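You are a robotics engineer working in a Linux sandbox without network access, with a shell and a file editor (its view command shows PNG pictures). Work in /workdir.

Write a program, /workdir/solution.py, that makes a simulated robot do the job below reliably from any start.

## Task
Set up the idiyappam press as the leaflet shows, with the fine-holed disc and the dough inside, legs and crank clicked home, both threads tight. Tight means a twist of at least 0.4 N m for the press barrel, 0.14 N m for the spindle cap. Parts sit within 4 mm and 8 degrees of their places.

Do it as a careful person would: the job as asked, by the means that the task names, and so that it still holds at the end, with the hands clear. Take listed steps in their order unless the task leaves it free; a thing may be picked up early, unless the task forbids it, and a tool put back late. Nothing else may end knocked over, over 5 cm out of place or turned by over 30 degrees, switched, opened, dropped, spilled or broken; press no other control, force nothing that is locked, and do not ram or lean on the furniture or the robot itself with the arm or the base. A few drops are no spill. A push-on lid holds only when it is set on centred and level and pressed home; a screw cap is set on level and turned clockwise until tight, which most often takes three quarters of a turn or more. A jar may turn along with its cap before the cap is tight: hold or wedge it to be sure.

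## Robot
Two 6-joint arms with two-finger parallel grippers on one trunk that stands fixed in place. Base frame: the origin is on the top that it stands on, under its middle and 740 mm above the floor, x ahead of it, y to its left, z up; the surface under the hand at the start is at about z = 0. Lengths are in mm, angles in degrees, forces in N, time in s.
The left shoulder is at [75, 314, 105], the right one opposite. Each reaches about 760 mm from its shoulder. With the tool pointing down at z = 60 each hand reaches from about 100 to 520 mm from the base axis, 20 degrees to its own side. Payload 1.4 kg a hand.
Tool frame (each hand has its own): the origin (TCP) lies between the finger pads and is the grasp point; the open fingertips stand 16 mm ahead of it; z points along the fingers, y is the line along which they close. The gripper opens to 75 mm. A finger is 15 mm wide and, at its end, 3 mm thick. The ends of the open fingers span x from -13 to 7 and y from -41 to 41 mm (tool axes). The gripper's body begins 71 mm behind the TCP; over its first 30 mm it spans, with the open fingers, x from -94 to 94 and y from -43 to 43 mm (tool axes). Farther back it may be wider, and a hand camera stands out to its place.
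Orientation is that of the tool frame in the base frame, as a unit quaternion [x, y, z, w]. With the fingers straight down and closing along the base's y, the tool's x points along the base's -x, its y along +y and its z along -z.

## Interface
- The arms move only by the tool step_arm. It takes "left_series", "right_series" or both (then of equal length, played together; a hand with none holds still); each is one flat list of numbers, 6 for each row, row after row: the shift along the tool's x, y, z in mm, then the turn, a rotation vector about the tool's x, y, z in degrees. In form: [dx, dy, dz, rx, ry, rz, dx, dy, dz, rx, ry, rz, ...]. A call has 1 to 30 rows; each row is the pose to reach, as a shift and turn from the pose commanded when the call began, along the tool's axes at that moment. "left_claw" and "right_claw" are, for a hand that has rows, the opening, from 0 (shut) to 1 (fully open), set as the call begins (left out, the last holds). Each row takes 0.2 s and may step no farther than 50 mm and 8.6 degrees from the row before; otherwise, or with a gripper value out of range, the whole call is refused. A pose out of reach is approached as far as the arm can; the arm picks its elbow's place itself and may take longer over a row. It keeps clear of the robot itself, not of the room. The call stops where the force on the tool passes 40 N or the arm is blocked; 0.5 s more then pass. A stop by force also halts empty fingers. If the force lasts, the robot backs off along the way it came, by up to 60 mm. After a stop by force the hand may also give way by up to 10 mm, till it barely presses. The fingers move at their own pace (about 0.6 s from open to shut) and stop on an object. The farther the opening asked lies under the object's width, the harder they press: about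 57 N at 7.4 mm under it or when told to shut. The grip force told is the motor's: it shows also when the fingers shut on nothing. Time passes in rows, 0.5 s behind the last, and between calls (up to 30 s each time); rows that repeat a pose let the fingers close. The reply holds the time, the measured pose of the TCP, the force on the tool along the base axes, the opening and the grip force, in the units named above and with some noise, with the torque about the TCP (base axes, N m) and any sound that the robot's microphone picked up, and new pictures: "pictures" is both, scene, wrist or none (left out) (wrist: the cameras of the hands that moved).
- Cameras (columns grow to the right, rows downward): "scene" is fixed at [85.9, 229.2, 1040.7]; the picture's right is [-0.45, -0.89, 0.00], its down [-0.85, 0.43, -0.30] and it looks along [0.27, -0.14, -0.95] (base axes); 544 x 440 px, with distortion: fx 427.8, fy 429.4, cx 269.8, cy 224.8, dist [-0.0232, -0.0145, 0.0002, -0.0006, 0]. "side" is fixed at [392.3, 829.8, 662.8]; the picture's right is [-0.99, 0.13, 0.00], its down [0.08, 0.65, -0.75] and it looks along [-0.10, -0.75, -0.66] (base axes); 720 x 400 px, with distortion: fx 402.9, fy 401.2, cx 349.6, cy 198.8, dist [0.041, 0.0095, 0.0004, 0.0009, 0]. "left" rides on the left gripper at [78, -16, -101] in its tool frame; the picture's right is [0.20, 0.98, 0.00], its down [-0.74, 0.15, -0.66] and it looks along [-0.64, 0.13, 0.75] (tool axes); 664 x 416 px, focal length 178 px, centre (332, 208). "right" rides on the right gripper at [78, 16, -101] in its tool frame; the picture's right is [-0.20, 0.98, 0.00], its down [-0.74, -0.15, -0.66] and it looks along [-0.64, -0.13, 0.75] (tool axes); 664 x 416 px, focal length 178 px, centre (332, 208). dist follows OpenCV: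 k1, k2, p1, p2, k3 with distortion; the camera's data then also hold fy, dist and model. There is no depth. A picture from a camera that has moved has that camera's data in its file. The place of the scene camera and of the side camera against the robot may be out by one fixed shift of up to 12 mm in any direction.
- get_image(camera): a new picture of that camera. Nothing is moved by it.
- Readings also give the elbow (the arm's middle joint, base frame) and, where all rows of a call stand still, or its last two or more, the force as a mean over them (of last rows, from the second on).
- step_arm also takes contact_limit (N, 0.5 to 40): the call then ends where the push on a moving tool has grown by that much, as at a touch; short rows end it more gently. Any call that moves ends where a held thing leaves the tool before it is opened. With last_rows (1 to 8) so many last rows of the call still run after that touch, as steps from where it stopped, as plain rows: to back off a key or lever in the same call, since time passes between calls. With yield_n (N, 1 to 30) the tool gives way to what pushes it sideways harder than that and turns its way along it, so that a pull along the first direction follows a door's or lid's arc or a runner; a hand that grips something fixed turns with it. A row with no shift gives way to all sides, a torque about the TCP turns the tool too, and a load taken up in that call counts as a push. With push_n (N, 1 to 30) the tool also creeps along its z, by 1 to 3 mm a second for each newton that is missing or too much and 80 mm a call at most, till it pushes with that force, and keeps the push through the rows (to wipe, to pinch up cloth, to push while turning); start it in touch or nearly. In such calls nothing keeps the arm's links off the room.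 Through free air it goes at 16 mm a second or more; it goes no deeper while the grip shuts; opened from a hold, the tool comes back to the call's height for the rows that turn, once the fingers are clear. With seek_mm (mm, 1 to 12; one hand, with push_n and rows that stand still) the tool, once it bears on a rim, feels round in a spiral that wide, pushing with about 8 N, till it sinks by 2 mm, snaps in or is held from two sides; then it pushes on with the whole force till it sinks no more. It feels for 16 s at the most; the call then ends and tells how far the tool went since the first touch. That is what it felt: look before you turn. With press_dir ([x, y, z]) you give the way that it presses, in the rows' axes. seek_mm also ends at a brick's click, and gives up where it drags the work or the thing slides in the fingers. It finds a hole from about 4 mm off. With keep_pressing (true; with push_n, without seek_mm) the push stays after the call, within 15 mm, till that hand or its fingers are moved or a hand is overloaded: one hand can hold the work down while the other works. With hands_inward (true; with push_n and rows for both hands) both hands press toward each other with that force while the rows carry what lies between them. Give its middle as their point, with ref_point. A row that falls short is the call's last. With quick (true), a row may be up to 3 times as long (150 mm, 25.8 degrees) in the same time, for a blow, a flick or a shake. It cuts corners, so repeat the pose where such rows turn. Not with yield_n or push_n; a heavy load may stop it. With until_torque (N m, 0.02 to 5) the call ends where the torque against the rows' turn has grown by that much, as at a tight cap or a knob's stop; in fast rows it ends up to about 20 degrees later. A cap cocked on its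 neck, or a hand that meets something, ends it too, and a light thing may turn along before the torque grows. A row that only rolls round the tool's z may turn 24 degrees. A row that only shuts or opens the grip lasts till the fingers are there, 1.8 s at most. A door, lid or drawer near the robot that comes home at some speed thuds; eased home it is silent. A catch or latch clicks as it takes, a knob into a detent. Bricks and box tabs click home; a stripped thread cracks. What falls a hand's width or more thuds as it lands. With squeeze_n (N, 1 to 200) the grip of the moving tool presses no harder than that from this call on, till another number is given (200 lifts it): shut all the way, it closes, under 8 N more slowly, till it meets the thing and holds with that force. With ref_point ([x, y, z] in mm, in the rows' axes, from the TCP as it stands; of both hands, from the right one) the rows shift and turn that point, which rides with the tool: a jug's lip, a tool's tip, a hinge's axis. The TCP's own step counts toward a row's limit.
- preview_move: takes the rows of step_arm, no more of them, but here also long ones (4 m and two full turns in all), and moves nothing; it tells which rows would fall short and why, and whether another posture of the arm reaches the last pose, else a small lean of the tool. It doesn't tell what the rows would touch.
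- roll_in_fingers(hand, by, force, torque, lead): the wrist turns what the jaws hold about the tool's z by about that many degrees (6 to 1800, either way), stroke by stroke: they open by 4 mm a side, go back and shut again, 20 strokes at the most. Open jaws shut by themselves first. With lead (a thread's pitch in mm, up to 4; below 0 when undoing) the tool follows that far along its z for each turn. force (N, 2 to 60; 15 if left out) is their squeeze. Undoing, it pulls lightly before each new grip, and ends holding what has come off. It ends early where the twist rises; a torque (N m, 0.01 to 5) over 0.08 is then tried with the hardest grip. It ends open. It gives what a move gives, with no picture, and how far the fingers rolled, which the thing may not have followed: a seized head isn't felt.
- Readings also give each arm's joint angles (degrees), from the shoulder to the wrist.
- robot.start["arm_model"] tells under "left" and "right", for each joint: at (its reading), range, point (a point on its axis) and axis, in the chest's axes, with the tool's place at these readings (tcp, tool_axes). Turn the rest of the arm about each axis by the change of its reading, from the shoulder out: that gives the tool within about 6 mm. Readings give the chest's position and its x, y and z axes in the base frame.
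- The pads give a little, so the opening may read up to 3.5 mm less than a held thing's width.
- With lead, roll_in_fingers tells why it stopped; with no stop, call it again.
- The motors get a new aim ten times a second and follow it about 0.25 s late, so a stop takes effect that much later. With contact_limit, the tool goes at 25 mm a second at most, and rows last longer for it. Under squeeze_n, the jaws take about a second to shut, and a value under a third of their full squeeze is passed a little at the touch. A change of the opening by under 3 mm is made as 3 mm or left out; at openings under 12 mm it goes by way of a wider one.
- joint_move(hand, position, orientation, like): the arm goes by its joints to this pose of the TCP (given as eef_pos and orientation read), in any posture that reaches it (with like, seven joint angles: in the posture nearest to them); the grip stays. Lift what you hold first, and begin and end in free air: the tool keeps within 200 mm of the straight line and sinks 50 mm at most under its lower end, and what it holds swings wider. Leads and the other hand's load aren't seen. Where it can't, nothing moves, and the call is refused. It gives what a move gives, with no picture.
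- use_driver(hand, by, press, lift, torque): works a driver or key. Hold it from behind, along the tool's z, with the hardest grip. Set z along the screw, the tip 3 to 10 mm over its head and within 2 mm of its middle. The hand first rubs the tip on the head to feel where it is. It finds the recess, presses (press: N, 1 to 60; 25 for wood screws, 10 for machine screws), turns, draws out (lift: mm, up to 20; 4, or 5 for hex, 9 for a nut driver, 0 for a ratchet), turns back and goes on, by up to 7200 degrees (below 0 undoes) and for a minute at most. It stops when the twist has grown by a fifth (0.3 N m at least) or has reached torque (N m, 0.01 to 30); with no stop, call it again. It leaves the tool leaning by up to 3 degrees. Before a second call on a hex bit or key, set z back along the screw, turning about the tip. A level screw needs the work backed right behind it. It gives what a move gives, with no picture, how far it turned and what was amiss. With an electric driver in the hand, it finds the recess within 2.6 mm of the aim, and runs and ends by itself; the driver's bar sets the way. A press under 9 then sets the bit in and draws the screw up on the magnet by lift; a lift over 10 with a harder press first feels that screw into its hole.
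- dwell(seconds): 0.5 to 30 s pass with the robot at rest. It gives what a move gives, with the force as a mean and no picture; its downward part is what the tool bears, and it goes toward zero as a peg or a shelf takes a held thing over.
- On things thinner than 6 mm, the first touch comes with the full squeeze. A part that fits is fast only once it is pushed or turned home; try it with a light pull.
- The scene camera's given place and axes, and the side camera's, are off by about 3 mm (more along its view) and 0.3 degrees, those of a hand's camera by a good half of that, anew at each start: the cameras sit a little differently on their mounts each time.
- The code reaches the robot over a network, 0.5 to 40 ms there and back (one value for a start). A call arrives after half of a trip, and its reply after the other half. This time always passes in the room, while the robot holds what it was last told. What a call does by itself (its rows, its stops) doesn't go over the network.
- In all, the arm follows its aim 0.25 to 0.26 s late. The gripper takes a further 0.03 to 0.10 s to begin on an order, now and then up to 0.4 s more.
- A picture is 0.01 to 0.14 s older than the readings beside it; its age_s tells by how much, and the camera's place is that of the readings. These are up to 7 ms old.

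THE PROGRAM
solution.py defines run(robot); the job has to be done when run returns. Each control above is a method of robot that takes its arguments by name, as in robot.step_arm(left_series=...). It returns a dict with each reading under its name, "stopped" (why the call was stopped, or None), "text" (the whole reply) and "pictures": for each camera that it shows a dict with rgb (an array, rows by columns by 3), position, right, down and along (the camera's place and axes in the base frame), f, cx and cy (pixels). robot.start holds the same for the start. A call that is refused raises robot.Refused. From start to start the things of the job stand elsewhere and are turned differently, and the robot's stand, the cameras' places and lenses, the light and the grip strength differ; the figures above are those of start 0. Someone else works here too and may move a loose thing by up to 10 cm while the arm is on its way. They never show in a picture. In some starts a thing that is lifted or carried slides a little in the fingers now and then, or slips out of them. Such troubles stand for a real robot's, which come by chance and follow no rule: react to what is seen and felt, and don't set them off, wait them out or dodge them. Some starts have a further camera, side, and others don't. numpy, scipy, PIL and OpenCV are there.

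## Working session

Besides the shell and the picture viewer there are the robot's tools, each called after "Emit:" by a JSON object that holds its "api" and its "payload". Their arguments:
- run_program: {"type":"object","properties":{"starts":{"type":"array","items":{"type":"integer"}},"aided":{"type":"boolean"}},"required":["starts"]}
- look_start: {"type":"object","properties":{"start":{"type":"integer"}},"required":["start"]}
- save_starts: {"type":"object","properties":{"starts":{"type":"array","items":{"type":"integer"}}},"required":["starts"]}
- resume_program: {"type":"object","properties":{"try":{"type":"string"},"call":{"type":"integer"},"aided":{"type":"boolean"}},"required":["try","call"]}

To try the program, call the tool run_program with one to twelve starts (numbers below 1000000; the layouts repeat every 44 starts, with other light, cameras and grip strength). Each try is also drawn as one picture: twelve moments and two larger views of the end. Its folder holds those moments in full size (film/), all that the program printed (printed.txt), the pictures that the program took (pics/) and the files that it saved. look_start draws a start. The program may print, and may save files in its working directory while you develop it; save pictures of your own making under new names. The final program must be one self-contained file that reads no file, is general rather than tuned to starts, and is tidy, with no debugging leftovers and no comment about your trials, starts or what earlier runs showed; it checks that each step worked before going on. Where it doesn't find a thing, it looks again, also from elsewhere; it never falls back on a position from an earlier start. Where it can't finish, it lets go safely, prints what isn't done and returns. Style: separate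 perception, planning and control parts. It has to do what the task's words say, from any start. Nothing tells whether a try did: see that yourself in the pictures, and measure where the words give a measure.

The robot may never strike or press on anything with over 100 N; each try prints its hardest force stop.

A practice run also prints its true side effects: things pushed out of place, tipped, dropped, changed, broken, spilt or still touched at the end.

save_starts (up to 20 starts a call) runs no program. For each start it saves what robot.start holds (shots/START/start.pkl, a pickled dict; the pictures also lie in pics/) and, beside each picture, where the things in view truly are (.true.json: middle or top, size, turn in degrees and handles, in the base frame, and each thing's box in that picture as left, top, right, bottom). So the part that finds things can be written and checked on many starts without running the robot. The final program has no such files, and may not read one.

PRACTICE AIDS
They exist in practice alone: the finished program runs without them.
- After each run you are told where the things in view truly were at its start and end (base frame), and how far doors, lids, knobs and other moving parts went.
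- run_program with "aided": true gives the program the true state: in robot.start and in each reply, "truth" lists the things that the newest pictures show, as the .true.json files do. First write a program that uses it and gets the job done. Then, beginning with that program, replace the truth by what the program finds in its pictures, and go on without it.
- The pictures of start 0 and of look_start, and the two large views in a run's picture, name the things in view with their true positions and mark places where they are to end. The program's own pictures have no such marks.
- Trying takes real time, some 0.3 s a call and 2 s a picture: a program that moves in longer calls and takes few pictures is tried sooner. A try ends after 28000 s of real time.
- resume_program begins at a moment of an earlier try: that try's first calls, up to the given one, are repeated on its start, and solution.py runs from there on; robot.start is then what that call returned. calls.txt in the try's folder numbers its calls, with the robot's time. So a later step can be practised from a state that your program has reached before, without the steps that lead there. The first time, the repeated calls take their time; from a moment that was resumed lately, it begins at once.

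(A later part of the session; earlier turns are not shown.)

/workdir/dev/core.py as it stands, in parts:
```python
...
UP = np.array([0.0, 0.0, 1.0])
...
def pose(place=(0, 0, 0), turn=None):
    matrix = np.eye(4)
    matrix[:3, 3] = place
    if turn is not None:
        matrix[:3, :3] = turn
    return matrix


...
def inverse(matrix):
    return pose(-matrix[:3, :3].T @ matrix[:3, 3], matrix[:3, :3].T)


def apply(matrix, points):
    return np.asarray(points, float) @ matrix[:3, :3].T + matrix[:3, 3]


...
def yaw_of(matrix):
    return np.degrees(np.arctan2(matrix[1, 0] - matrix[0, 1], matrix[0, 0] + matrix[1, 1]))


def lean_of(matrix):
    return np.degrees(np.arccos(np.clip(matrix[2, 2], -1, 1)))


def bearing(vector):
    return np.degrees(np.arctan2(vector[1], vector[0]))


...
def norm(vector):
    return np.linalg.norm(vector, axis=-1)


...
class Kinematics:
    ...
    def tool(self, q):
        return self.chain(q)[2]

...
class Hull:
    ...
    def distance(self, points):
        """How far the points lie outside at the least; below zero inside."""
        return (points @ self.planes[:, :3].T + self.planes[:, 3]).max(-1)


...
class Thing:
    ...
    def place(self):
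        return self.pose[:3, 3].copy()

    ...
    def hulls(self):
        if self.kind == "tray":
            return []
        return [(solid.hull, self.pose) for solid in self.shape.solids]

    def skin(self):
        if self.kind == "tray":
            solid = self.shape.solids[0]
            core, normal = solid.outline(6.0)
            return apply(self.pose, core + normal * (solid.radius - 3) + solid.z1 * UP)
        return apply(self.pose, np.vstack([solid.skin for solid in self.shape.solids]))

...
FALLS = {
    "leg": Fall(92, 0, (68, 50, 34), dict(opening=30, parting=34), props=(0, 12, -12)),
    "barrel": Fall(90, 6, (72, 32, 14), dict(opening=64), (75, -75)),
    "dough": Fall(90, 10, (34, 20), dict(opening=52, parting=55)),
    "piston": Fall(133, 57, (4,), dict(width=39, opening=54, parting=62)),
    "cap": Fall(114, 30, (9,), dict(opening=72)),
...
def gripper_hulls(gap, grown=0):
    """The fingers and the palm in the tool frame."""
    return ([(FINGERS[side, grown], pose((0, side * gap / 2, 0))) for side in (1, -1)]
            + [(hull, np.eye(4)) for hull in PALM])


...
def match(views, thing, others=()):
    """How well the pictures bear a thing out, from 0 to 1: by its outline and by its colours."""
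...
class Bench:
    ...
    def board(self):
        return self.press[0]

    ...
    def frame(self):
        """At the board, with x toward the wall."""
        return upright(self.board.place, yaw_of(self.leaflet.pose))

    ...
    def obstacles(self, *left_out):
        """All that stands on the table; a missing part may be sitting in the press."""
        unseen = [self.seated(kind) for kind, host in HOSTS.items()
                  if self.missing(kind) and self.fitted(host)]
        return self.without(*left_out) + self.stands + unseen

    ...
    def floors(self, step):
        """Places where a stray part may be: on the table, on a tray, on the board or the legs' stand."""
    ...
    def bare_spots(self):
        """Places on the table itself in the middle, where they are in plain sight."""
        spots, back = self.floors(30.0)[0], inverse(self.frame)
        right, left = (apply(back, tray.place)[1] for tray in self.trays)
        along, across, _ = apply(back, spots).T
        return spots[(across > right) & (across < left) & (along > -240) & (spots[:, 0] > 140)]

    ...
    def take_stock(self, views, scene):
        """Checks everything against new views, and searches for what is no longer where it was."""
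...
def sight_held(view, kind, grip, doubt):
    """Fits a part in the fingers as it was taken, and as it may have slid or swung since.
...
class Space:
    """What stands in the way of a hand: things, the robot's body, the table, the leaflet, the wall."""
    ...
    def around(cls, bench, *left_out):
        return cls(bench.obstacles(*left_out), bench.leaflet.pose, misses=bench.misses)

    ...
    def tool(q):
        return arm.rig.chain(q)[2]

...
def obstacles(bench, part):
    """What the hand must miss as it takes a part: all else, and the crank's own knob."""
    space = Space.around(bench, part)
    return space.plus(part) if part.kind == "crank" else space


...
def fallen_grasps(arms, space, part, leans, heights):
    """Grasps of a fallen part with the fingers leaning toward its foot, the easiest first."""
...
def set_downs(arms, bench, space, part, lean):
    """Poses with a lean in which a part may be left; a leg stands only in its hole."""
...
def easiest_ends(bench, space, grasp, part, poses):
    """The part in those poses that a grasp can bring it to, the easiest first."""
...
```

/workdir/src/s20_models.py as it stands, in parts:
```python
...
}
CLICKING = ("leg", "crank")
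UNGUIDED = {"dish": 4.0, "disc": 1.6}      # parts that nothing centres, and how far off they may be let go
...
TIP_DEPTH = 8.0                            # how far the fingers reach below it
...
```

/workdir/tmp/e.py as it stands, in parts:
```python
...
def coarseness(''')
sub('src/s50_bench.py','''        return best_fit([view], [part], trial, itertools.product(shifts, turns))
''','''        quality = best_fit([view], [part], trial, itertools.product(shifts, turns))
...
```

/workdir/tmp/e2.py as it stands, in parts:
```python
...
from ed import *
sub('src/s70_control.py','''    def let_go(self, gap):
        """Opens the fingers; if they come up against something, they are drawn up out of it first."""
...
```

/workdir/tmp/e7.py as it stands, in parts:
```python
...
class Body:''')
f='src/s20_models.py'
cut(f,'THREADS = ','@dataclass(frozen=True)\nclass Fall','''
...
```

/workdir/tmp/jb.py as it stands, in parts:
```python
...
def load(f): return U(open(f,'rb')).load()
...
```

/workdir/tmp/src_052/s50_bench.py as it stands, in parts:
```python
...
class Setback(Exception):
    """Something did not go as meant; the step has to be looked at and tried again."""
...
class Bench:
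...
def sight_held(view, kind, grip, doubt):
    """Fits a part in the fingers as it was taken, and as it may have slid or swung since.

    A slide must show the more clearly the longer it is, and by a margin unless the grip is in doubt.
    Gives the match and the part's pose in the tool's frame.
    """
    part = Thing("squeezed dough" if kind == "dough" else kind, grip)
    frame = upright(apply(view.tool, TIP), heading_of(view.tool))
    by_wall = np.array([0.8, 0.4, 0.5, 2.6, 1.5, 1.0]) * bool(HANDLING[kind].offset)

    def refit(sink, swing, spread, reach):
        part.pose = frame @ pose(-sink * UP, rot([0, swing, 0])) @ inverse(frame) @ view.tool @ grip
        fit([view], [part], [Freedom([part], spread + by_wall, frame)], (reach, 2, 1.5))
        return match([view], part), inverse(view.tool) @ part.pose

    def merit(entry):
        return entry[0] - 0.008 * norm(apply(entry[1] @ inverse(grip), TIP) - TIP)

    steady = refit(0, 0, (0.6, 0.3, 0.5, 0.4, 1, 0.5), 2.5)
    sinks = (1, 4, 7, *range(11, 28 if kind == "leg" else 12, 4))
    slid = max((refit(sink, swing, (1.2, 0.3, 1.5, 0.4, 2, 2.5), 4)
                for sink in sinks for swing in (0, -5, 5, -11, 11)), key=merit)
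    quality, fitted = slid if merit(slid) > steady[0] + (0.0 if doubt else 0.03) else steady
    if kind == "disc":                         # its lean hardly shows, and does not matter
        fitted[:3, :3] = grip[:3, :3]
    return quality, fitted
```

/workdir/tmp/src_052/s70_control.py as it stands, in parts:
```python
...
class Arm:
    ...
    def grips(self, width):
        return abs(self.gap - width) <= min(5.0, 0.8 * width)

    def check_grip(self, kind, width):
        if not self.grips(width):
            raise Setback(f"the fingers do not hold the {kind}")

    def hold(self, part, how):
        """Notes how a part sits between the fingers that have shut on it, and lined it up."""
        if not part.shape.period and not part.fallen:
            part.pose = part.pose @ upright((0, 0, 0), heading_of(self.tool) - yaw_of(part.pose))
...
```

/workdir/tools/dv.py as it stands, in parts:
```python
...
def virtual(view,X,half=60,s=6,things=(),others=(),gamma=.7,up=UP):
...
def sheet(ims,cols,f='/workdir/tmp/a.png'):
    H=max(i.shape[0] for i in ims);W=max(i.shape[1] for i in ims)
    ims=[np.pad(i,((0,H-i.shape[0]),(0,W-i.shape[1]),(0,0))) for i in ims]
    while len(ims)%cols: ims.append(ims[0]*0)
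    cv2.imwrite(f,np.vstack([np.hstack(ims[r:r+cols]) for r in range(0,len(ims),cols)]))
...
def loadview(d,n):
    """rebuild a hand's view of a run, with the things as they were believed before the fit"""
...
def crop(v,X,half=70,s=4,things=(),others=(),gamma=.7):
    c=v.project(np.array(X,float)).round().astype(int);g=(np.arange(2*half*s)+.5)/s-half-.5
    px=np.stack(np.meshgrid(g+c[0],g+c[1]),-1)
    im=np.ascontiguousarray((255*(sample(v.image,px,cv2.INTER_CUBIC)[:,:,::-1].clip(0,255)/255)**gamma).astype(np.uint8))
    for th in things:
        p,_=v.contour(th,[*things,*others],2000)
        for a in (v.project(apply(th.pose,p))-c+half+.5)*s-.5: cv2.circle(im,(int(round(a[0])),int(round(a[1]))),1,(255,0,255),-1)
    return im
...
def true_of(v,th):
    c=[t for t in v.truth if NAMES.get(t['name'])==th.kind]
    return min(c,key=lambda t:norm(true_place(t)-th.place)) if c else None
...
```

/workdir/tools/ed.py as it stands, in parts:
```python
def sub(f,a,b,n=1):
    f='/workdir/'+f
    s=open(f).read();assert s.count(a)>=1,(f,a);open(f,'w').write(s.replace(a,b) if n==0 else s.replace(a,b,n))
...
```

```bash
cd /workdir; export OMP_NUM_THREADS=1; cat > tmp/p2.py <<'E'
import sys;sys.path.insert(0,'tmp')
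from jb import *
ims=[]
for d,n in (('053_start770',136),('053_start731',121)):
  for sl in (20,23,26,29):
    v=loadview(d,n);v.own_hulls=gripper_hulls(v.gap+2)
    g=v.grip@pose(-sl*UP)
    q,f=sight_held(v,'leg',g,False)
    th=Thing('leg',v.tool@f)
    t=true_of(v,th)
    print(d,sl,round(q,2),th.place,lean_of(th.pose),t and (t['centre'],t['foot_top_z']),(inverse(v.grip)@f)[:3,3])
    ims.append(crop(v,apply(th.pose,50*UP),80,2,[th]))
sheet(ims,4)
E
python tmp/p2.py; grep -n -A14 "do not hold" runs/033_start233/out.txt | cut -c1-150 | head -20
```

```text
053_start770 20 0.45 [416.12 454.13  34.69] 0.9802931461522724 ([421.0, 445.0, 79.0], [32.0, 126.0]) [ -3.21   0.05 -20.21]
053_start770 23 0.5 [417.28 455.01  31.39] 0.08138161973668731 ([421.0, 445.0, 79.0], [32.0, 126.0]) [ -1.84   0.41 -23.52]
053_start770 26 0.51 [417.87 455.53  29.35] 0.31046444521862027 ([421.0, 445.0, 79.0], [32.0, 126.0]) [ -1.1    0.67 -25.57]
053_start770 29 0.48 [418.98 456.26  26.03] 0.7400811137119819 ([421.0, 445.0, 79.0], [32.0, 126.0]) [  0.17   0.92 -28.9 ]
053_start731 20 0.78 [752.16 503.34  38.21] 0.4545398531713111 ([756.0, 494.0, 85.0], [38.0, 132.0]) [ -2.72  -0.4  -29.8 ]
053_start731 23 0.78 [752.31 503.4   38.15] 0.5478205330372623 ([756.0, 494.0, 85.0], [38.0, 132.0]) [ -2.56  -0.39 -29.86]
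053_start731 26 0.78 [752.31 503.4   38.15] 0.5380337565262825 ([756.0, 494.0, 85.0], [38.0, 132.0]) [ -2.56  -0.38 -29.86]
053_start731 29 0.78 [752.15 503.34  38.21] 0.40923393456404705 ([756.0, 494.0, 85.0], [38.0, 132.0]) [ -2.73  -0.4  -29.79]
53:  59  !!! SETBACK the fingers do not hold the leg
54-  60  PUT DOWN [452.5 244.1   6.7] 0.0
55-  61  travel left [452.4 244.1 118.4] -8 28 gap 6.9
56-  62  sight_part 0.66 tray@[355.6 138.3   0. ] err[1.6 7.3 0. ] yaw0.5 tilt 0.0/0 | tray@[ 328.9 -395.9    0. ] err[3.9 6.1 0. ] yaw0.7 tilt 0.0/0 
57-  63  approach z 46.69 miss [ 0.2 -0.4  1.3] [ 0.2  0.2 -0.2] F [ 4.7 -0.4  0.7] gap 6.9
58-  64  approach z 41.69 miss [ 0.2 -0.3  2.3] [ 0.1 -0.  -0.1] F [ 5.1 -0.9  1. ] gap 6.9
59-  65  approach z 36.69 miss [-0.7  0.1 -1.7] [ 0.1  0.  -0. ] F [-0.1 -0.4  0.7] gap 6.9
60-  66  approach z 31.69 miss [ 0.  -0.1 -0. ] [ 0.  -0.1  0. ] F [-0.7 -0.6  1.8] gap 6.9
61-  67  approach z 26.69 miss [2.4 0.2 4.9] [ 0.  -0.6  0.1] F [ 2.1 -1.   5.8] gap 7.2
62-  68  press 0.0 hd -8.11 lag 0.0 miss [0.1 0.7 0.1] z 31.73 F [-1.9 -0.7 -2.5] M -0.01 gap 7.2
63-  69  fingers 36 -> 36.0
64-  71  travel left [ 97.  576.9 235.6] 78 27 gap 36.0
65-  71  LOOK AGAIN 6
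66-  72  travel left [284.4 280.7 165. ] -70 30 gap 75.0
67-  74  travel left [252.2 210.9 165. ] -25 28 gap 75.0
```

View /workdir/tmp/a.png

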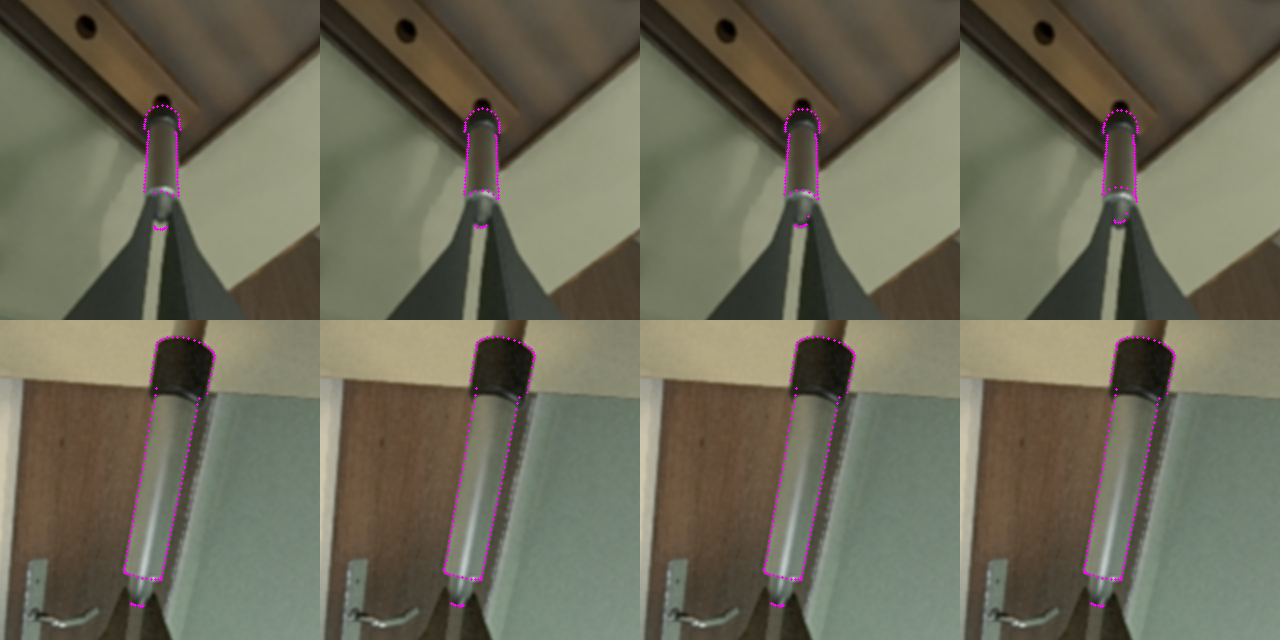

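```bash
cd /workdir; export OMP_NUM_THREADS=1; cp -r src tmp/src_053; cat > tmp/e1.py <<'E'
import sys;sys.path.insert(0,'tools')
from ed import *
sub('src/s50_bench.py','''    sinks = (1, 4, 7, *range(11, 28 if kind == "leg" else 12, 4))
    slid = max((refit(sink, swing, (1.2, 0.3, 1.5, 0.4, 2, 2.5), 4)
                for sink in sinks for swing in (0, -5, 5, -11, 11)), key=merit)''','''    slid = max((refit(sink, swing, (1.2, 0.3, 1.5, 0.4, 2, 2.5), 4)
                for sink in (1, 4, 7, 11) for swing in (0, -5, 5, -11, 11)), key=merit)''')
sub('src/s70_control.py','''    def check_grip(self, kind, width):
        if not self.grips(width):''','''    def check_grip(self, kind, width):
        """Tells by the opening whether a part is still held; a leg may hang on by the pin at its top."""
        if kind == "leg" and self.gap < LEG_PIN.width:
            slide = LEG_PIN.height + TIP_DEPTH - self.how.height
            self.grip = self.taken = self.taken @ pose(-slide * UP)
            raise Setback("the leg has slid through the fingers")
        if not self.grips(width):''')
sub('src/s20_models.py','''CLICKING = ("leg", "crank")''','''LEG_PIN = collections.namedtuple("Pin", "height width")(83.0, 10.0)    # of its root, over the leg's foot
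CLICKING = ("leg", "crank")''')
E
python tmp/e1.py; diff tmp/src_048/s50_bench.py src/s50_bench.py; python tools/build.py; cat tmp/n6.py; sed -n 1,200p dev/wrap.py | grep -n "stock" 
```

```text
import sys;sys.path.insert(0,'tmp')
from jb import *
for d in sys.argv[1:]:
    n,j,_=load(f'runs/{d}/step0.pkl');B=j.bench;print(d)
    for k in ['leg']*3+list(HOSTS)[1:]:
        p=min([t for t in B.loose if t.kind==k],key=lambda t:t.place[0]);space=obstacles(B,p);how=HANDLING[k];lift=lift_of(B,p)
        t0=time.process_time();r=plan_transfer(j.arms,B,p,B.goal(k));t1=time.process_time()-t0
        if not r: print(' ',k,'NONE')
        else:
            g,turn=r;foot=B.goal(k)[:3,3]*(1,1,0)+how.let_go*UP
            good=sum(effort(x.arm,space,x.on(p),how.opening,lift)<np.inf and not space.pinched(x.on(p),how) for x in standing_grasps(j.arms,B,p) if abs(x.tilt-g.tilt)<4)
            g2=replace(g,heading=g.heading+turn)
            print(' ',k,'tilt',g.tilt,'swing',round(g.heading-radial(g.arm,p.place)),'take %.1f'%effort(g.arm,space,g.on(p),how.opening,lift),'place %.1f'%effort(g.arm,space,g2.tool(foot),how.parting,how.entry+15-how.let_go,how.push),'near grasps',good,'cpu %.1f'%t1)
        p.pose=B.goal(k);B.seat(p)
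        if k in THREADS:
            g=plan_regrip(j.arms,B,p,THREADS[k].push,STROKE);p.pose=upright((*p.place[:2],HANDLING[k].home))
69:def stock(j,c):
71:def stocked(r,j,c):
72:    say('stock cpu',time.process_time(),'missing',{k:j.bench.missing(k) for k in KIT if j.bench.missing(k)})
77:hook(Job,'look_again',before=stock,after=stocked)
78:hook(Bench,'take_stock',before=lambda b,V,S:pickle.dump((b,V,D.truth,S),open(f'stock{D.n}.pkl','wb')))
```

```bash
cd /workdir; sed -n 1,303p src/s50_bench.py
```

```text
# ======================================================================================
# Perception: what is known of the table, and keeping it up to date
# ======================================================================================

class Setback(Exception):
    """Something did not go as meant; the step has to be looked at and tried again."""


# How many there are of each part, and the height of its foot as it is laid out on a tray.
KIT = {"bracket": (1, 4), "dish": (1, 4), "barrel": (1, 4), "cap": (1, 4), "disc": (3, 14),
       "piston": (1, 4), "dough": (1, 4), "crank": (1, 4), "leg": (3, 7)}
# What each part goes onto or into, in the leaflet's order.
HOSTS = {"leg": "board", "dish": "board", "bracket": "board", "disc": "bracket", "barrel": "bracket",
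         "dough": "barrel", "piston": "barrel", "cap": "barrel", "crank": "cap"}
TRAY_FLOOR, BOARD_TOP = 4.0, 20.0
PRESS_PLAY = (1.5, 1.5, 0, 0, 0, 2)          # how far the press may shift and turn between two pictures
FOUND = 0.4                                  # match over several views from which a thing counts as found
SEEN = 0.3                                   # match in one view from which a thing counts as still there
GLIMPSED = 0.17                              # the same for a thing that is half hidden
INSIDE = {"dough": GLIMPSED, "disc": 0.38}   # the same for the parts that sit deep in the press
FINE_HOLES = 0.19                            # coarseness below which a disc is the fine-holed one


class Bench:
    """The trays, the press as far as it is built (the board first), and the loose parts."""

    def __init__(self, scene, leaflet):
        self.leaflet, self.first_scene = leaflet, scene
        self.table = grid(((-400, -600), (20, 600)), 20.0, leaflet.pose)
        scene.rig.learn_table([scene], self.table)
        places = grid(((-380, -400), (-40, 400)), 4.0, leaflet.pose)
        quality, board = best_first(standing([scene], "board", places, [], 3))[0]
        if quality < FOUND:
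            raise Setback("the board is not in sight")
        square = yaw_of(leaflet.pose) - 90
        board.pose = upright(board.place, square + wrap(yaw_of(board.pose) - square, 120))
        self.press, self.loose, self.spares = [board], [], []
        self.trays = find_trays([scene], self.frame)
        self.holes = sorted(LEG_SPOTS, key=lambda spot: -apply(board.pose, spot) @ self.frame[:3, 0])
        self.stands = []                   # the wooden blocks on which the legs and the discs are laid out
        self.doubted = set()               # things that were once thought to have been moved
        self.misses = []                   # poses in which the fingers shut on nothing
        fit([scene], self.things, [on_table(thing, 5, 2) for thing in self.things], (3, 2), [scene.rig])

    @property
    def board(self):
        return self.press[0]

    @property
    def frame(self):
        """At the board, with x toward the wall."""
        return upright(self.board.place, yaw_of(self.leaflet.pose))

    @property
    def things(self):
        return self.trays + self.press + self.loose + self.spares

    def fitted(self, kind):
        return [thing for thing in self.press if thing.kind == kind]

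    def without(self, *things):
        return [thing for thing in self.things if thing not in things]

    def on_board(self, thing):
        return norm((thing.place - self.board.place)[:2]) < 80

    def on_stand(self, thing):
        return thing.place[2] > TRAY_FLOOR + 6 and any(norm((thing.place - stand.place)[:2]) < 10
                                                      for stand in self.stands)

    def area(self, border, step):
        """Places over the trays and the board, and over a border round them."""
        points = np.vstack([thing.skin() for thing in (*self.trays, self.board)])
        points = apply(inverse(self.frame), points)[:, :2]
        return grid((points.min(0) - border, points.max(0) + border), step, self.frame)

    def goal(self, kind):
        """The pose that the next part of a kind is to have; of the legs, the farthest goes first."""
        place = self.fitted(HOSTS[kind])[0].place
        if kind == "leg":
            place = next(hole for hole in apply(self.board.pose, self.holes)
                         if all(norm(leg.place - hole) > LEG_CIRCLE for leg in self.fitted(kind)))
        return upright((*place[:2], HANDLING[kind].home), yaw_of(self.board.pose) + 13 * (kind == "barrel"))

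    def seat_of(self, part):
        """The pose of a part when it has been let go in its place."""
        how = HANDLING[part.kind]
        height = how.let_go if part.kind in THREADS else how.home
        return upright((*self.goal(part.kind)[:2, 3], height), yaw_of(part.pose))

    def seated(self, kind):
        """A part of a kind as it would sit if it had fallen into its place."""
        return Thing(kind, self.seat_of(Thing(kind, self.board.pose)))

    def obstacles(self, *left_out):
        """All that stands on the table; a missing part may be sitting in the press."""
        unseen = [self.seated(kind) for kind, host in HOSTS.items()
                  if self.missing(kind) and self.fitted(host)]
        return self.without(*left_out) + self.stands + unseen

    def seat(self, part):
        part.pose = self.seat_of(part)
        self.loose = [thing for thing in self.loose if thing is not part]
        self.press.append(part)

    # ---- the whole table, from many views ----

    def calibrate(self, rig, views, scene):
        """Finds a first estimate of an arm's errors from the outlines of the trays and the board."""
        rig.learn_table(views, self.table[sample(scene.map("pale"), scene.project(self.table)) > 128])
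        marks = self.trays + [self.board]

        def trial(guess):
            rig.errors = guess.copy()
            for view in views:
                view.jitter[:] = 0
                view.update()
            fit(views, marks, [], (60, 45, 30, 20, 12), [rig], jitter=0.3)
            fit(views, marks, [], (8, 5, 3), [rig], jitter=1.0)
            return np.median([match(views, mark) for mark in marks])

        tried = []
        for guess in [np.zeros(18), *np.random.default_rng(0).normal(size=(10, 18)) * rig.spread * 0.7]:
            tried.append((trial(guess), guess))
            if tried[-1][0] > FOUND + 0.1:
                return
        if trial(best_first(tried)[0][1]) < FOUND:
            raise Setback("a hand's pictures do not agree with the scene camera's")

    def find_trays_again(self, views):
        """Refits the trays, and searches for them anew unless the views bear both out."""
        if min(fit_tray(views, tray, self.things) for tray in self.trays) < FOUND:
            self.trays = find_trays(views, self.frame)

    def find_leaflet_again(self, views):
        places = grid(((100, -120), (300, 120)), 6.0, self.frame)
        self.leaflet = find_leaflet(views, places, [yaw_of(self.frame)], self.things)[1]

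    def adjust(self, views, reaches, rigs=()):
        """Fits all things, and the errors of some rigs, to all views at once."""
        freedoms = [on_table(thing, 4, 2) for thing in self.without(*self.press)]
        fit(views, self.things, freedoms + [Freedom(self.press, (4, 4, 0, 0, 0, 2))], reaches, rigs,
            jitter=1.0 if rigs else 2.0)

    def missing(self, kind):
        return KIT[kind][0] - sum(thing.kind == kind for thing in self.things)

    def floors(self, step):
        """Places where a stray part may be: on the table, on a tray, on the board or the legs' stand."""
        places = self.area(100, step)
        high = [self.board] + [stand for stand in self.stands if stand.kind == "leg stand"]
        for thing in self.trays + high:
            hull = thing.shape.solids[0].hull
            local = apply(inverse(thing.pose), places) * (1, 1, 0) + hull.centre * UP
            places[hull.distance(local) < 0, 2] = BOARD_TOP if thing in high else TRAY_FLOOR
        return [places[places[:, 2] == height] for height in (0, TRAY_FLOOR, BOARD_TOP)]

    def bare_spots(self):
        """Places on the table itself in the middle, where they are in plain sight."""
        spots, back = self.floors(30.0)[0], inverse(self.frame)
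        right, left = (apply(back, tray.place)[1] for tray in self.trays)
        along, across, _ = apply(back, spots).T
        return spots[(across > right) & (across < left) & (along > -240) & (spots[:, 0] > 140)]

    def note_stands(self):
        """Takes it that each leg and each disc lies on a stand, set square on its tray."""
        for thing in self.things:
            if f"{thing.kind} stand" in SHAPES:
                tray = min(self.trays, key=lambda tray: norm(tray.place - thing.place))
                square = upright(thing.place * (1, 1, 0), yaw_of(tray.pose))
                self.stands.append(Thing(f"{thing.kind} stand", square))

    def find_kit(self, views, floors=(), doubt=0.0):
        """Searches for the missing parts: as they are laid out and, on some floors, as dropped."""
        for kind in filter(self.missing, KIT):
            count, trays = self.missing(kind) + 2, self.area(20, 4.0) + KIT[kind][1] * UP
            found = standing(views, kind, trays, self.things, count)
            found += [(quality - doubt, thing) for places in floors
                      for quality, thing in dropped(views, kind, places, self.things, count)]
            for quality, thing in best_first(found):
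                if (quality > FOUND and self.missing(kind)
                        and not any(map(thing.overlaps, self.loose + self.spares))):
                    (self.spares if kind == "disc" else self.loose).append(thing)

    def choose_disc(self, views):
        """Picks the fine-holed disc out of the spares, unless it is known already."""
        if self.spares and all(thing.kind != "disc" for thing in self.loose + self.press):
            holes = {disc: coarseness(views, disc, self.things) for disc in self.spares}
            finest = min(holes, key=holes.get)
            if holes[finest] < FINE_HOLES:
                self.spares.remove(finest)
                self.loose.append(finest)

    def take_stock(self, views, scene):
        """Checks everything against new views, and searches for what is no longer where it was."""
        fit(views, self.things, [], (6, 4), jitter=2.0)
        self.find_trays_again(views)
        self.adjust(views, (3, 2))
        if match(views, self.board, self.things) < SEEN:
            found = standing(views, "board", grid(((-130, -130), (130, 130)), 4.0, self.frame), [], 3)
            self.find_press(views, best_first(found)[0][1].place, range(-180, 180, 10))
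        gone = [thing for thing in self.things if match(views, thing, self.things) < FOUND]
        self.loose = [thing for thing in self.loose if thing not in gone]
        self.spares = [thing for thing in self.spares if thing not in gone]
        floors = self.floors(4.0)
        self.find_kit(views, [changed(self.first_scene, scene, places) for places in floors], 0.08)
        self.find_kit(views, floors, 0.18)
        self.adjust(views, (2, 1.5))
        self.choose_disc(views)

    # ---- close up, from one view ----

    def sight(self, view, subjects, spread, held=()):
        """Refits some things and, by what stands around, the view; tells how well they match."""
        landmarks = [thing for thing in self.without(*subjects, *held)
                     if thing.kind == "tray" or norm((thing.place - view.eye)[:2]) < 300]

        def trial(reaches):
            fit([view], subjects + landmarks, [Freedom(subjects, spread)], reaches, others=held, jitter=3.0)
            return max(match([view], thing, [*self.things, *held]) for thing in subjects)

        return best_fit([view], subjects, trial, ((4, 2.5, 1.5), (8, 5, 3, 1.5)), enough=0.45)

    def sight_part(self, view, part):
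        if self.sight(view, [part], (2, 2, 0.3, 0, 0, 3 * (part.fallen or part.shape.period > 0))) < SEEN:
            raise Setback(f"the {part.kind} is not where it was")

    def sight_press(self, view, held=()):
        if self.sight(view, self.press, PRESS_PLAY, held) < SEEN:
            raise Setback("the press is not where it was")

    def sight_neighbours(self, view, part):
        """Checks that nothing in plain sight near a part has been moved."""
        for thing in set(self.loose + self.spares) - self.doubted - {part}:
            if (norm(thing.place - part.place) < 200
                    and view.visible(thing.skin(), self.without(thing)).all()
                    and match([view], thing, self.things) < GLIMPSED):
                self.doubted.add(thing)
                raise Setback(f"the {thing.kind} has been moved")

    def find_press(self, views, centre, turns):
        """Fits the press anew about a centre, from several guesses of how far it has turned."""
        def trial(turn):
            motion = upright((*centre[:2], 0), turn) @ pose(-self.board.place * (1, 1, 0))
            for thing in self.press:
                thing.pose = motion @ thing.pose
            fit(views, self.press, [Freedom(self.press, (3, 3, 0, 0, 0, 4))], (6, 4, 2.5))
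            return sum(match(views, thing, self.things) for thing in self.press)

        best_fit(views, self.press, trial, turns)

    def sight_screwed(self, view, part, centre):
        """Finds the press again after screwing, which may have dragged it round a little."""
        yaw = yaw_of(part.pose)
        self.find_press([view], centre, range(0, -30, -4))
        self.sight_press(view)
        part.pose = upright(part.place, yaw)
        self.sight_part(view, part)

    def sight_fitted(self, view, part, turns=(0,)):
        """Refits a part that sits in the press, and tells how well it matches."""
        flat = part.kind == "dish"
        spread = (2, 2, 0, 0, 0, 0) if flat else (2, 2, 2, 2, 2, 4 * bool(part.shape.period))
        shifts = [np.zeros(3)] + flat * [polar(4, angle) for angle in range(0, 360, 60)]

        def trial(start):
            part.pose = part.pose @ upright(*start)
            fit([view], [part], [Freedom([part], spread)], (4, 2.5, 1.5), others=self.press)
            return match([view], part, self.press)

        quality = best_fit([view], [part], trial, itertools.product(shifts, turns))
        return quality if part.kind != "disc" or all_brass(view, part, self.press) else 0.0

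    def confirm(self, view, part):
        """Checks the part that was seated last; one that has not clicked must show in its place."""
        self.press.remove(part)
        self.sight(view, self.press, PRESS_PLAY, [part])
        seen = Thing(part.kind, self.seat_of(part))
        quality = self.sight_fitted(view, seen)
        off = norm((seen.place - self.seat_of(part)[:3, 3])[:2]) > 2.8
        if quality < INSIDE.get(part.kind, FOUND) and part.kind not in CLICKING:
            raise Setback(f"the {part.kind} does not show in its place")
        if off and part.kind == "dish":
            self.loose.append(seen)
            raise Setback("the dish sits off its place")
        self.seat(part)
        if quality > SEEN and not off and part.kind != "leg":
            part.pose = upright((*seen.place[:2], part.place[2]), yaw_of(seen.pose))

    def find_inside(self, view, kind):
        """Tells whether a part has fallen into its place; one that has to click is still loose there."""
        part = self.seated(kind)
        turns = np.arange(0, part.shape.period or 1, 15)
        if self.sight_fitted(view, part, turns) < INSIDE.get(kind, FOUND):
            return False
        if kind in CLICKING:
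            part.pose = upright(part.place, yaw_of(part.pose))
            self.loose.append(part)
        else:
            self.seat(part)
            self.confirm(view, part)
        return True
```

```bash
cd /workdir; export OMP_NUM_THREADS=1; cat > tmp/p3.py <<'E'
import sys;sys.path.insert(0,'tmp')
from jb import *
n,j,_=load('runs/053_start770/step2.pkl')
b,V,T,S=load('runs/053_start770/stock173.pkl')
b.take_stock(V,S);j.bench=b
leg=[t for t in b.loose if t.kind=='leg'][0]
print(leg.place,lean_of(leg.pose),bearing(leg.pose[:3,2]))
space=Space.around(b,leg)
for t in b.obstacles(leg):
    d=min(h.distance(apply(inverse(f),t.skin())).min() for h,f in leg.hulls())
    if d<40: print(t.kind,t.place,round(d,1))
for op in (30,26,22):
  FALLS['leg'].grip['opening']=op
  for h in (78,72,68,50,34,28):
    G=fallen_grasps(j.arms,space,leg,sorted(range(-42,43,6),key=abs),(h,));G2=fallen_grasps(j.arms,space,leg,range(42,26,-3),(h,))
    print(op,h,len(G),len(G2))
v=max(V,key=lambda v:match([v],leg,b.things)/norm(v.eye-leg.place))
sheet([virtual(v,apply(leg.pose,47*UP),90,4,[leg],b.things)],1)
pickle.dump((j,leg),open('tmp/j770.pkl','wb'))
E
python tmp/p3.py
```

```text
[382.63 494.57  13.9 ] 91.99995543324734 -130.13563402245828
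tray [304.78 368.19   0.  ] 7.3
dish [278.88 458.89   4.  ] 4.5
leg stand [418.49 455.93   0.  ] 21.7
30 78 0 0
30 72 0 0
30 68 0 0
30 50 0 0
30 34 8 3
30 28 10 6
26 78 0 0
26 72 0 0
26 68 0 0
26 50 4 0
26 34 10 6
26 28 10 6
22 78 0 0
22 72 0 0
22 68 0 0
22 50 4 0
22 34 0 0
22 28 0 0
```

View /workdir/tmp/a.png

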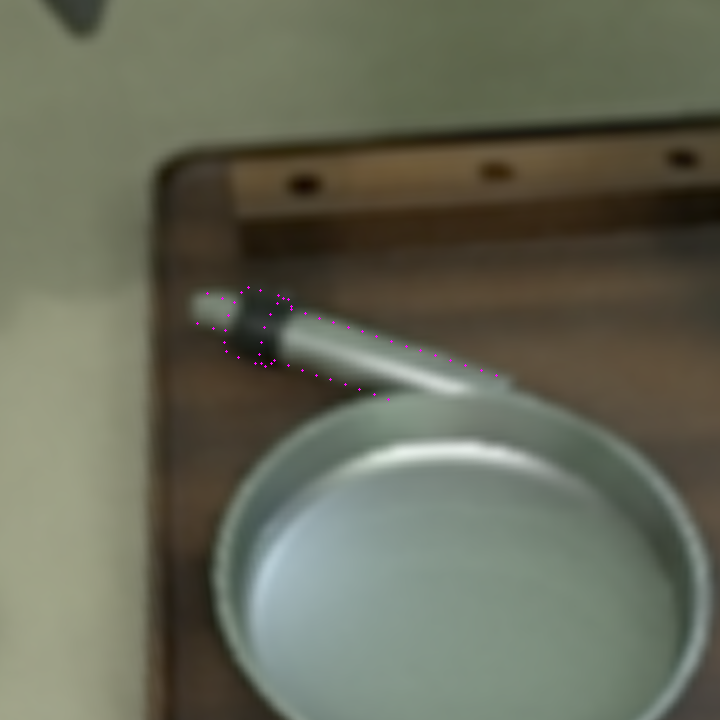

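```bash
cd /workdir; export OMP_NUM_THREADS=1; cat > tmp/p4.py <<'E'
import sys;sys.path.insert(0,'tmp')
from jb import *
j,leg=load('tmp/j770.pkl');b=j.bench;arms=j.arms
fall=FALLS['leg'];space=Space.around(b,leg)
steep = range(42, 26, -3), fall.heights[:1]
anyhow = sorted(range(-42, 43, 6), key=abs), fall.heights
print('spots',b.bare_spots().round(0).tolist())
poses=set_downs(arms,b,space,leg,fall.lean);print(len(poses),sorted({tuple(apply(p,47*UP)[:2].round(-1)) for p in poses}))
for g in fallen_grasps(arms,space,leg,*anyhow):
    E=easiest_ends(b,space,g,leg,poses)
    print(g.arm.name,g.how.height,round(g.heading),g.tilt,len(E),[len(fallen_grasps(arms,space,e,*steep)) for e in E][:30])
E
python tmp/p4.py
```

```text
spots []
0 []
left 34 50 0 0 []
left 34 50 -6 0 []
left 34 50 6 0 []
left 34 50 -12 0 []
left 34 50 12 0 []
left 34 50 18 0 []
left 34 50 24 0 []
left 34 50 30 0 []
```

```bash
cd /workdir; export OMP_NUM_THREADS=1; cat > tmp/p5.py <<'E'
import sys;sys.path.insert(0,'tmp')
from jb import *
j,leg=load('tmp/j770.pkl');b=j.bench;arms=j.arms
print(yaw_of(b.frame),b.frame[:3,3],[t.place for t in b.trays],[apply(inverse(b.frame),t.place) for t in b.trays])
print([len(x) for x in b.floors(30.)])
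print([(t.kind,t.place.round()) for t in b.things])
b0=load('runs/053_start770/stock173.pkl')[0];print([t.place for t in b0.trays],len(b0.bare_spots()))
b0=load('runs/053_start770/step2.pkl')[1].bench;print([t.place for t in b0.trays],len(b0.bare_spots()))
E
python tmp/p5.py
```

```text
-0.40072938386797546 [360.75  84.41  -0.  ] [array([ 342.98, -187.75,    0.  ]), array([304.78, 368.19,   0.  ])] [array([ -15.87, -272.27,    0.  ]), array([-57.96, 283.39,   0.  ])]
[0, 175, 25]
[('tray', array([ 343., -188.,    0.])), ('tray', array([305., 368.,   0.])), ('board', array([361.,  84.,  -0.])), ('leg', array([422.,  94.,   7.])), ('leg', array([339.,  26.,   7.])), ('bracket', array([244., 309.,   4.])), ('dish', array([279., 459.,   4.])), ('barrel', array([437., -91.,   4.])), ('cap', array([ 425., -225.,    4.])), ('piston', array([ 340., -157.,    4.])), ('dough', array([353., -80.,   4.])), ('crank', array([ 334., -237.,    4.])), ('disc', array([ 255., -160.,   14.])), ('leg', array([383., 495.,  14.])), ('disc', array([262., -80.,  14.])), ('disc', array([ 248., -240.,   14.]))]
[array([ 343.13, -187.67,    0.  ]), array([304.41, 368.44,   0.  ])] 0
[array([ 343.13, -187.67,    0.  ]), array([304.41, 368.44,   0.  ])] 0
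```

```bash
cd /workdir; export OMP_NUM_THREADS=1; cat > tmp/p6.py <<'E'
import sys;sys.path.insert(0,'tmp')
from jb import *
bad=[];n=0
for f in sorted(glob.glob('runs/0[45]*/step0.pkl')):
    try: b=load(f)[1].bench
    except Exception as e: continue
    n+=1
    if b.board.place[2]!=0: bad.append((f.split('/')[1],b.board.place[2],len(b.floors(30.)[0])))
print(n,len(bad),bad[:8])
E
python tmp/p6.py; grep -n "[=!]= *[0-9A-Z]" src/*.py | cut -c1-150; sed -n 1,150p src/s10_geom.py | grep -n "def " ; grep -n "class Freedom" -A40 src/s30_vision.py
```

```text
src/s20_models.py:25:            slope[slope == 0] = 1e-9
src/s20_models.py:154:        round_ones = [s for s in self.solids if len(s.corners) == 1 and s.frame[2, 2] == 1]
src/s60_plan.py:337:    if part.kind == "leg" and lean == 0:
src/s70_control.py:85:            self.shut = gap == 0
src/s70_control.py:152:        moving = np.r_[norm(jacobian.T[:3]) * abs(change[:3]) > 0.3, change[3:] != 0]
src/s80_job.py:340:                if self.setbacks[name] == ATTEMPTS:
8:def rot(vector):
13:def rotvec(matrix):
17:def pose(place=(0, 0, 0), turn=None):
25:def upright(place, yaw=0.0):
29:def inverse(matrix):
33:def apply(matrix, points):
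37:def shifted(matrix, shift):
41:def turn_about(pivot, vector):
47:def yaw_of(matrix):
51:def lean_of(matrix):
55:def bearing(vector):
59:def polar(radius, angle, z=0.0):
63:def wrap(angle, period=360.0):
67:def norm(vector):
71:def tool_turn(heading, tilt):
76:def heading_of(tool):
80:def tilt_of(tool):
94:    def __init__(self, base):
97:    def chain(self, q):
114:    def tool(self, q):
117:    def jacobian(self, q, point):
122:    def joints(self, tool):
139:    def margin(self, q):
143:    def gravity(self, q, load=0.0):
219:class Freedom:
220-    """How far a set of things may have moved together: spreads of shift and turn about a frame."""
221-
222-    def __init__(self, things, spread, frame=None):
223-        self.things, self.spread = list(things), np.maximum(np.array(spread, float), 1e-3)
224-        self.frame = pose(self.things[0].place) if frame is None else frame
225-        self.value = np.zeros(6)
226-
227-    def twists(self):
228-        return twists_about(self.frame[:3, 3], self.frame[:3, :3].T)
229-
230-    def move(self, step):
231-        motion = self.frame @ pose(step[:3], rot(step[3:])) @ inverse(self.frame)
232-        for thing in self.things:
233-            thing.pose = motion @ thing.pose
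234-        self.frame = shifted(self.frame, self.frame[:3, :3] @ step[:3])
235-        self.value += step
236-
237-
238-def on_table(thing, shift, yaw):
239-    return Freedom([thing], (shift, shift, 0, 0, 0, yaw if thing.fallen or thing.shape.period else 0))
240-
241-
242-JITTER = np.array([0.10, 0.06, 0.06, 0.10, 0.10, 0.10])        # joint errors that no model explains
243-
244-
245-def fit(views, things, freedoms, reaches=(3, 2, 1.5), rigs=(), others=(), jitter=0.0):
246-    """Moves things and, if asked, the views and the rigs' errors till outlines lie on the edges.
247-
248-    Reaches are the search ranges in pixels of the successive rounds; others only hide things.
249-    """
250-    loose = views if jitter else []
251-    spreads = ([free.spread for free in freedoms] + [JITTER * jitter] * len(loose)
252-               + [rig.spread for rig in rigs])
253-    bounds = np.cumsum([0] + [len(spread) for spread in spreads])
254-    slot = {owner: np.arange(bounds[i], bounds[i + 1])
255-            for i, owner in enumerate([*freedoms, *loose, *rigs])}
256-    prior = np.concatenate(spreads) ** -2.0
257-    for reach in reaches:
258-        pairs = [(view, thing, *view.contour(thing, [*things, *others]))
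259-                 for view in views for thing in things]Traceback (most recent call last):
  File "/workdir/tmp/p6.py", line 8, in <module>
    if b.board.place[2]!=0: bad.append((f.split('/')[1],b.board.place[2],len(b.floors(30.)[0])))
                                                                             ~~~~~~~~^^^^^
  File "/workdir/dev/core.py", line 1162, in floors
    places = self.area(100, step)
  File "/workdir/dev/core.py", line 1086, in area
    points = apply(inverse(self.frame), points)[:, :2]
                           ^^^^^^^^^^
  File "/workdir/dev/core.py", line 1064, in frame
    return upright(self.board.place, yaw_of(self.leaflet.pose))
                                            ^^^^^^^^^^^^
AttributeError: 'Bench' object has no attribute 'leaflet'
```

```bash
cd /workdir; export OMP_NUM_THREADS=1; cat > tmp/p6.py <<'E'
import sys;sys.path.insert(0,'tmp')
from jb import *
for f in sorted(glob.glob('runs/0[45]*/step0.pkl'))[::5]:
    try: b=load(f)[1].bench;print(f.split('/')[1],b.board.place[2],len(b.floors(30.)[0]))
    except Exception as e: print(f,e)
E
python tmp/p6.py; for s in 044 046 048; do grep -n "def frame" -A3 tmp/src_$s/s50_bench.py | tail -1;  grep -n "def floors" -A9 tmp/src_$s/s50_bench.py | sed -n '3p;9,10p'; done; sed -n 17,45p src/s10_geom.py
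```

```text
runs/040_start20/step0.pkl 'Bench' object has no attribute 'leaflet'
runs/040_start25/step0.pkl 'Bench' object has no attribute 'leaflet'
runs/041_start31/step0.pkl 'Bench' object has no attribute 'leaflet'
045_start34 -6.485262362961309e-05 0
046_start78 -9.368877653943772e-05 0
047_start34 -6.320232505054634e-05 0
050_start599 -8.195625291445086e-05 0
051_start664 -7.803765059574144e-05 0
052_start713 -7.706895165926741e-05 0
052_start743 -6.352947189706586e-05 0
053_start770 -6.37662629687706e-05 0
53-
150-        places = self.area(100, step)
156-        return [places[places[:, 2] == height] for height in (0, TRAY_FLOOR, BOARD_TOP)]
157-
53-
150-        places = self.area(100, step)
156-        return [places[places[:, 2] == height] for height in (0, TRAY_FLOOR, BOARD_TOP)]
157-
53-
150-        places = self.area(100, step)
156-        return [places[places[:, 2] == height] for height in (0, TRAY_FLOOR, BOARD_TOP)]
157-
def pose(place=(0, 0, 0), turn=None):
    matrix = np.eye(4)
    matrix[:3, 3] = place
    if turn is not None:
        matrix[:3, :3] = turn
    return matrix


def upright(place, yaw=0.0):
    return pose(place, rot([0, 0, yaw]))


def inverse(matrix):
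    return pose(-matrix[:3, :3].T @ matrix[:3, 3], matrix[:3, :3].T)


def apply(matrix, points):
    return np.asarray(points, float) @ matrix[:3, :3].T + matrix[:3, 3]


def shifted(matrix, shift):
    return pose(shift) @ matrix


def turn_about(pivot, vector):
    """The motion that turns space about a point."""
    turn = rot(vector)
    return pose(pivot - turn @ pivot, turn)
```

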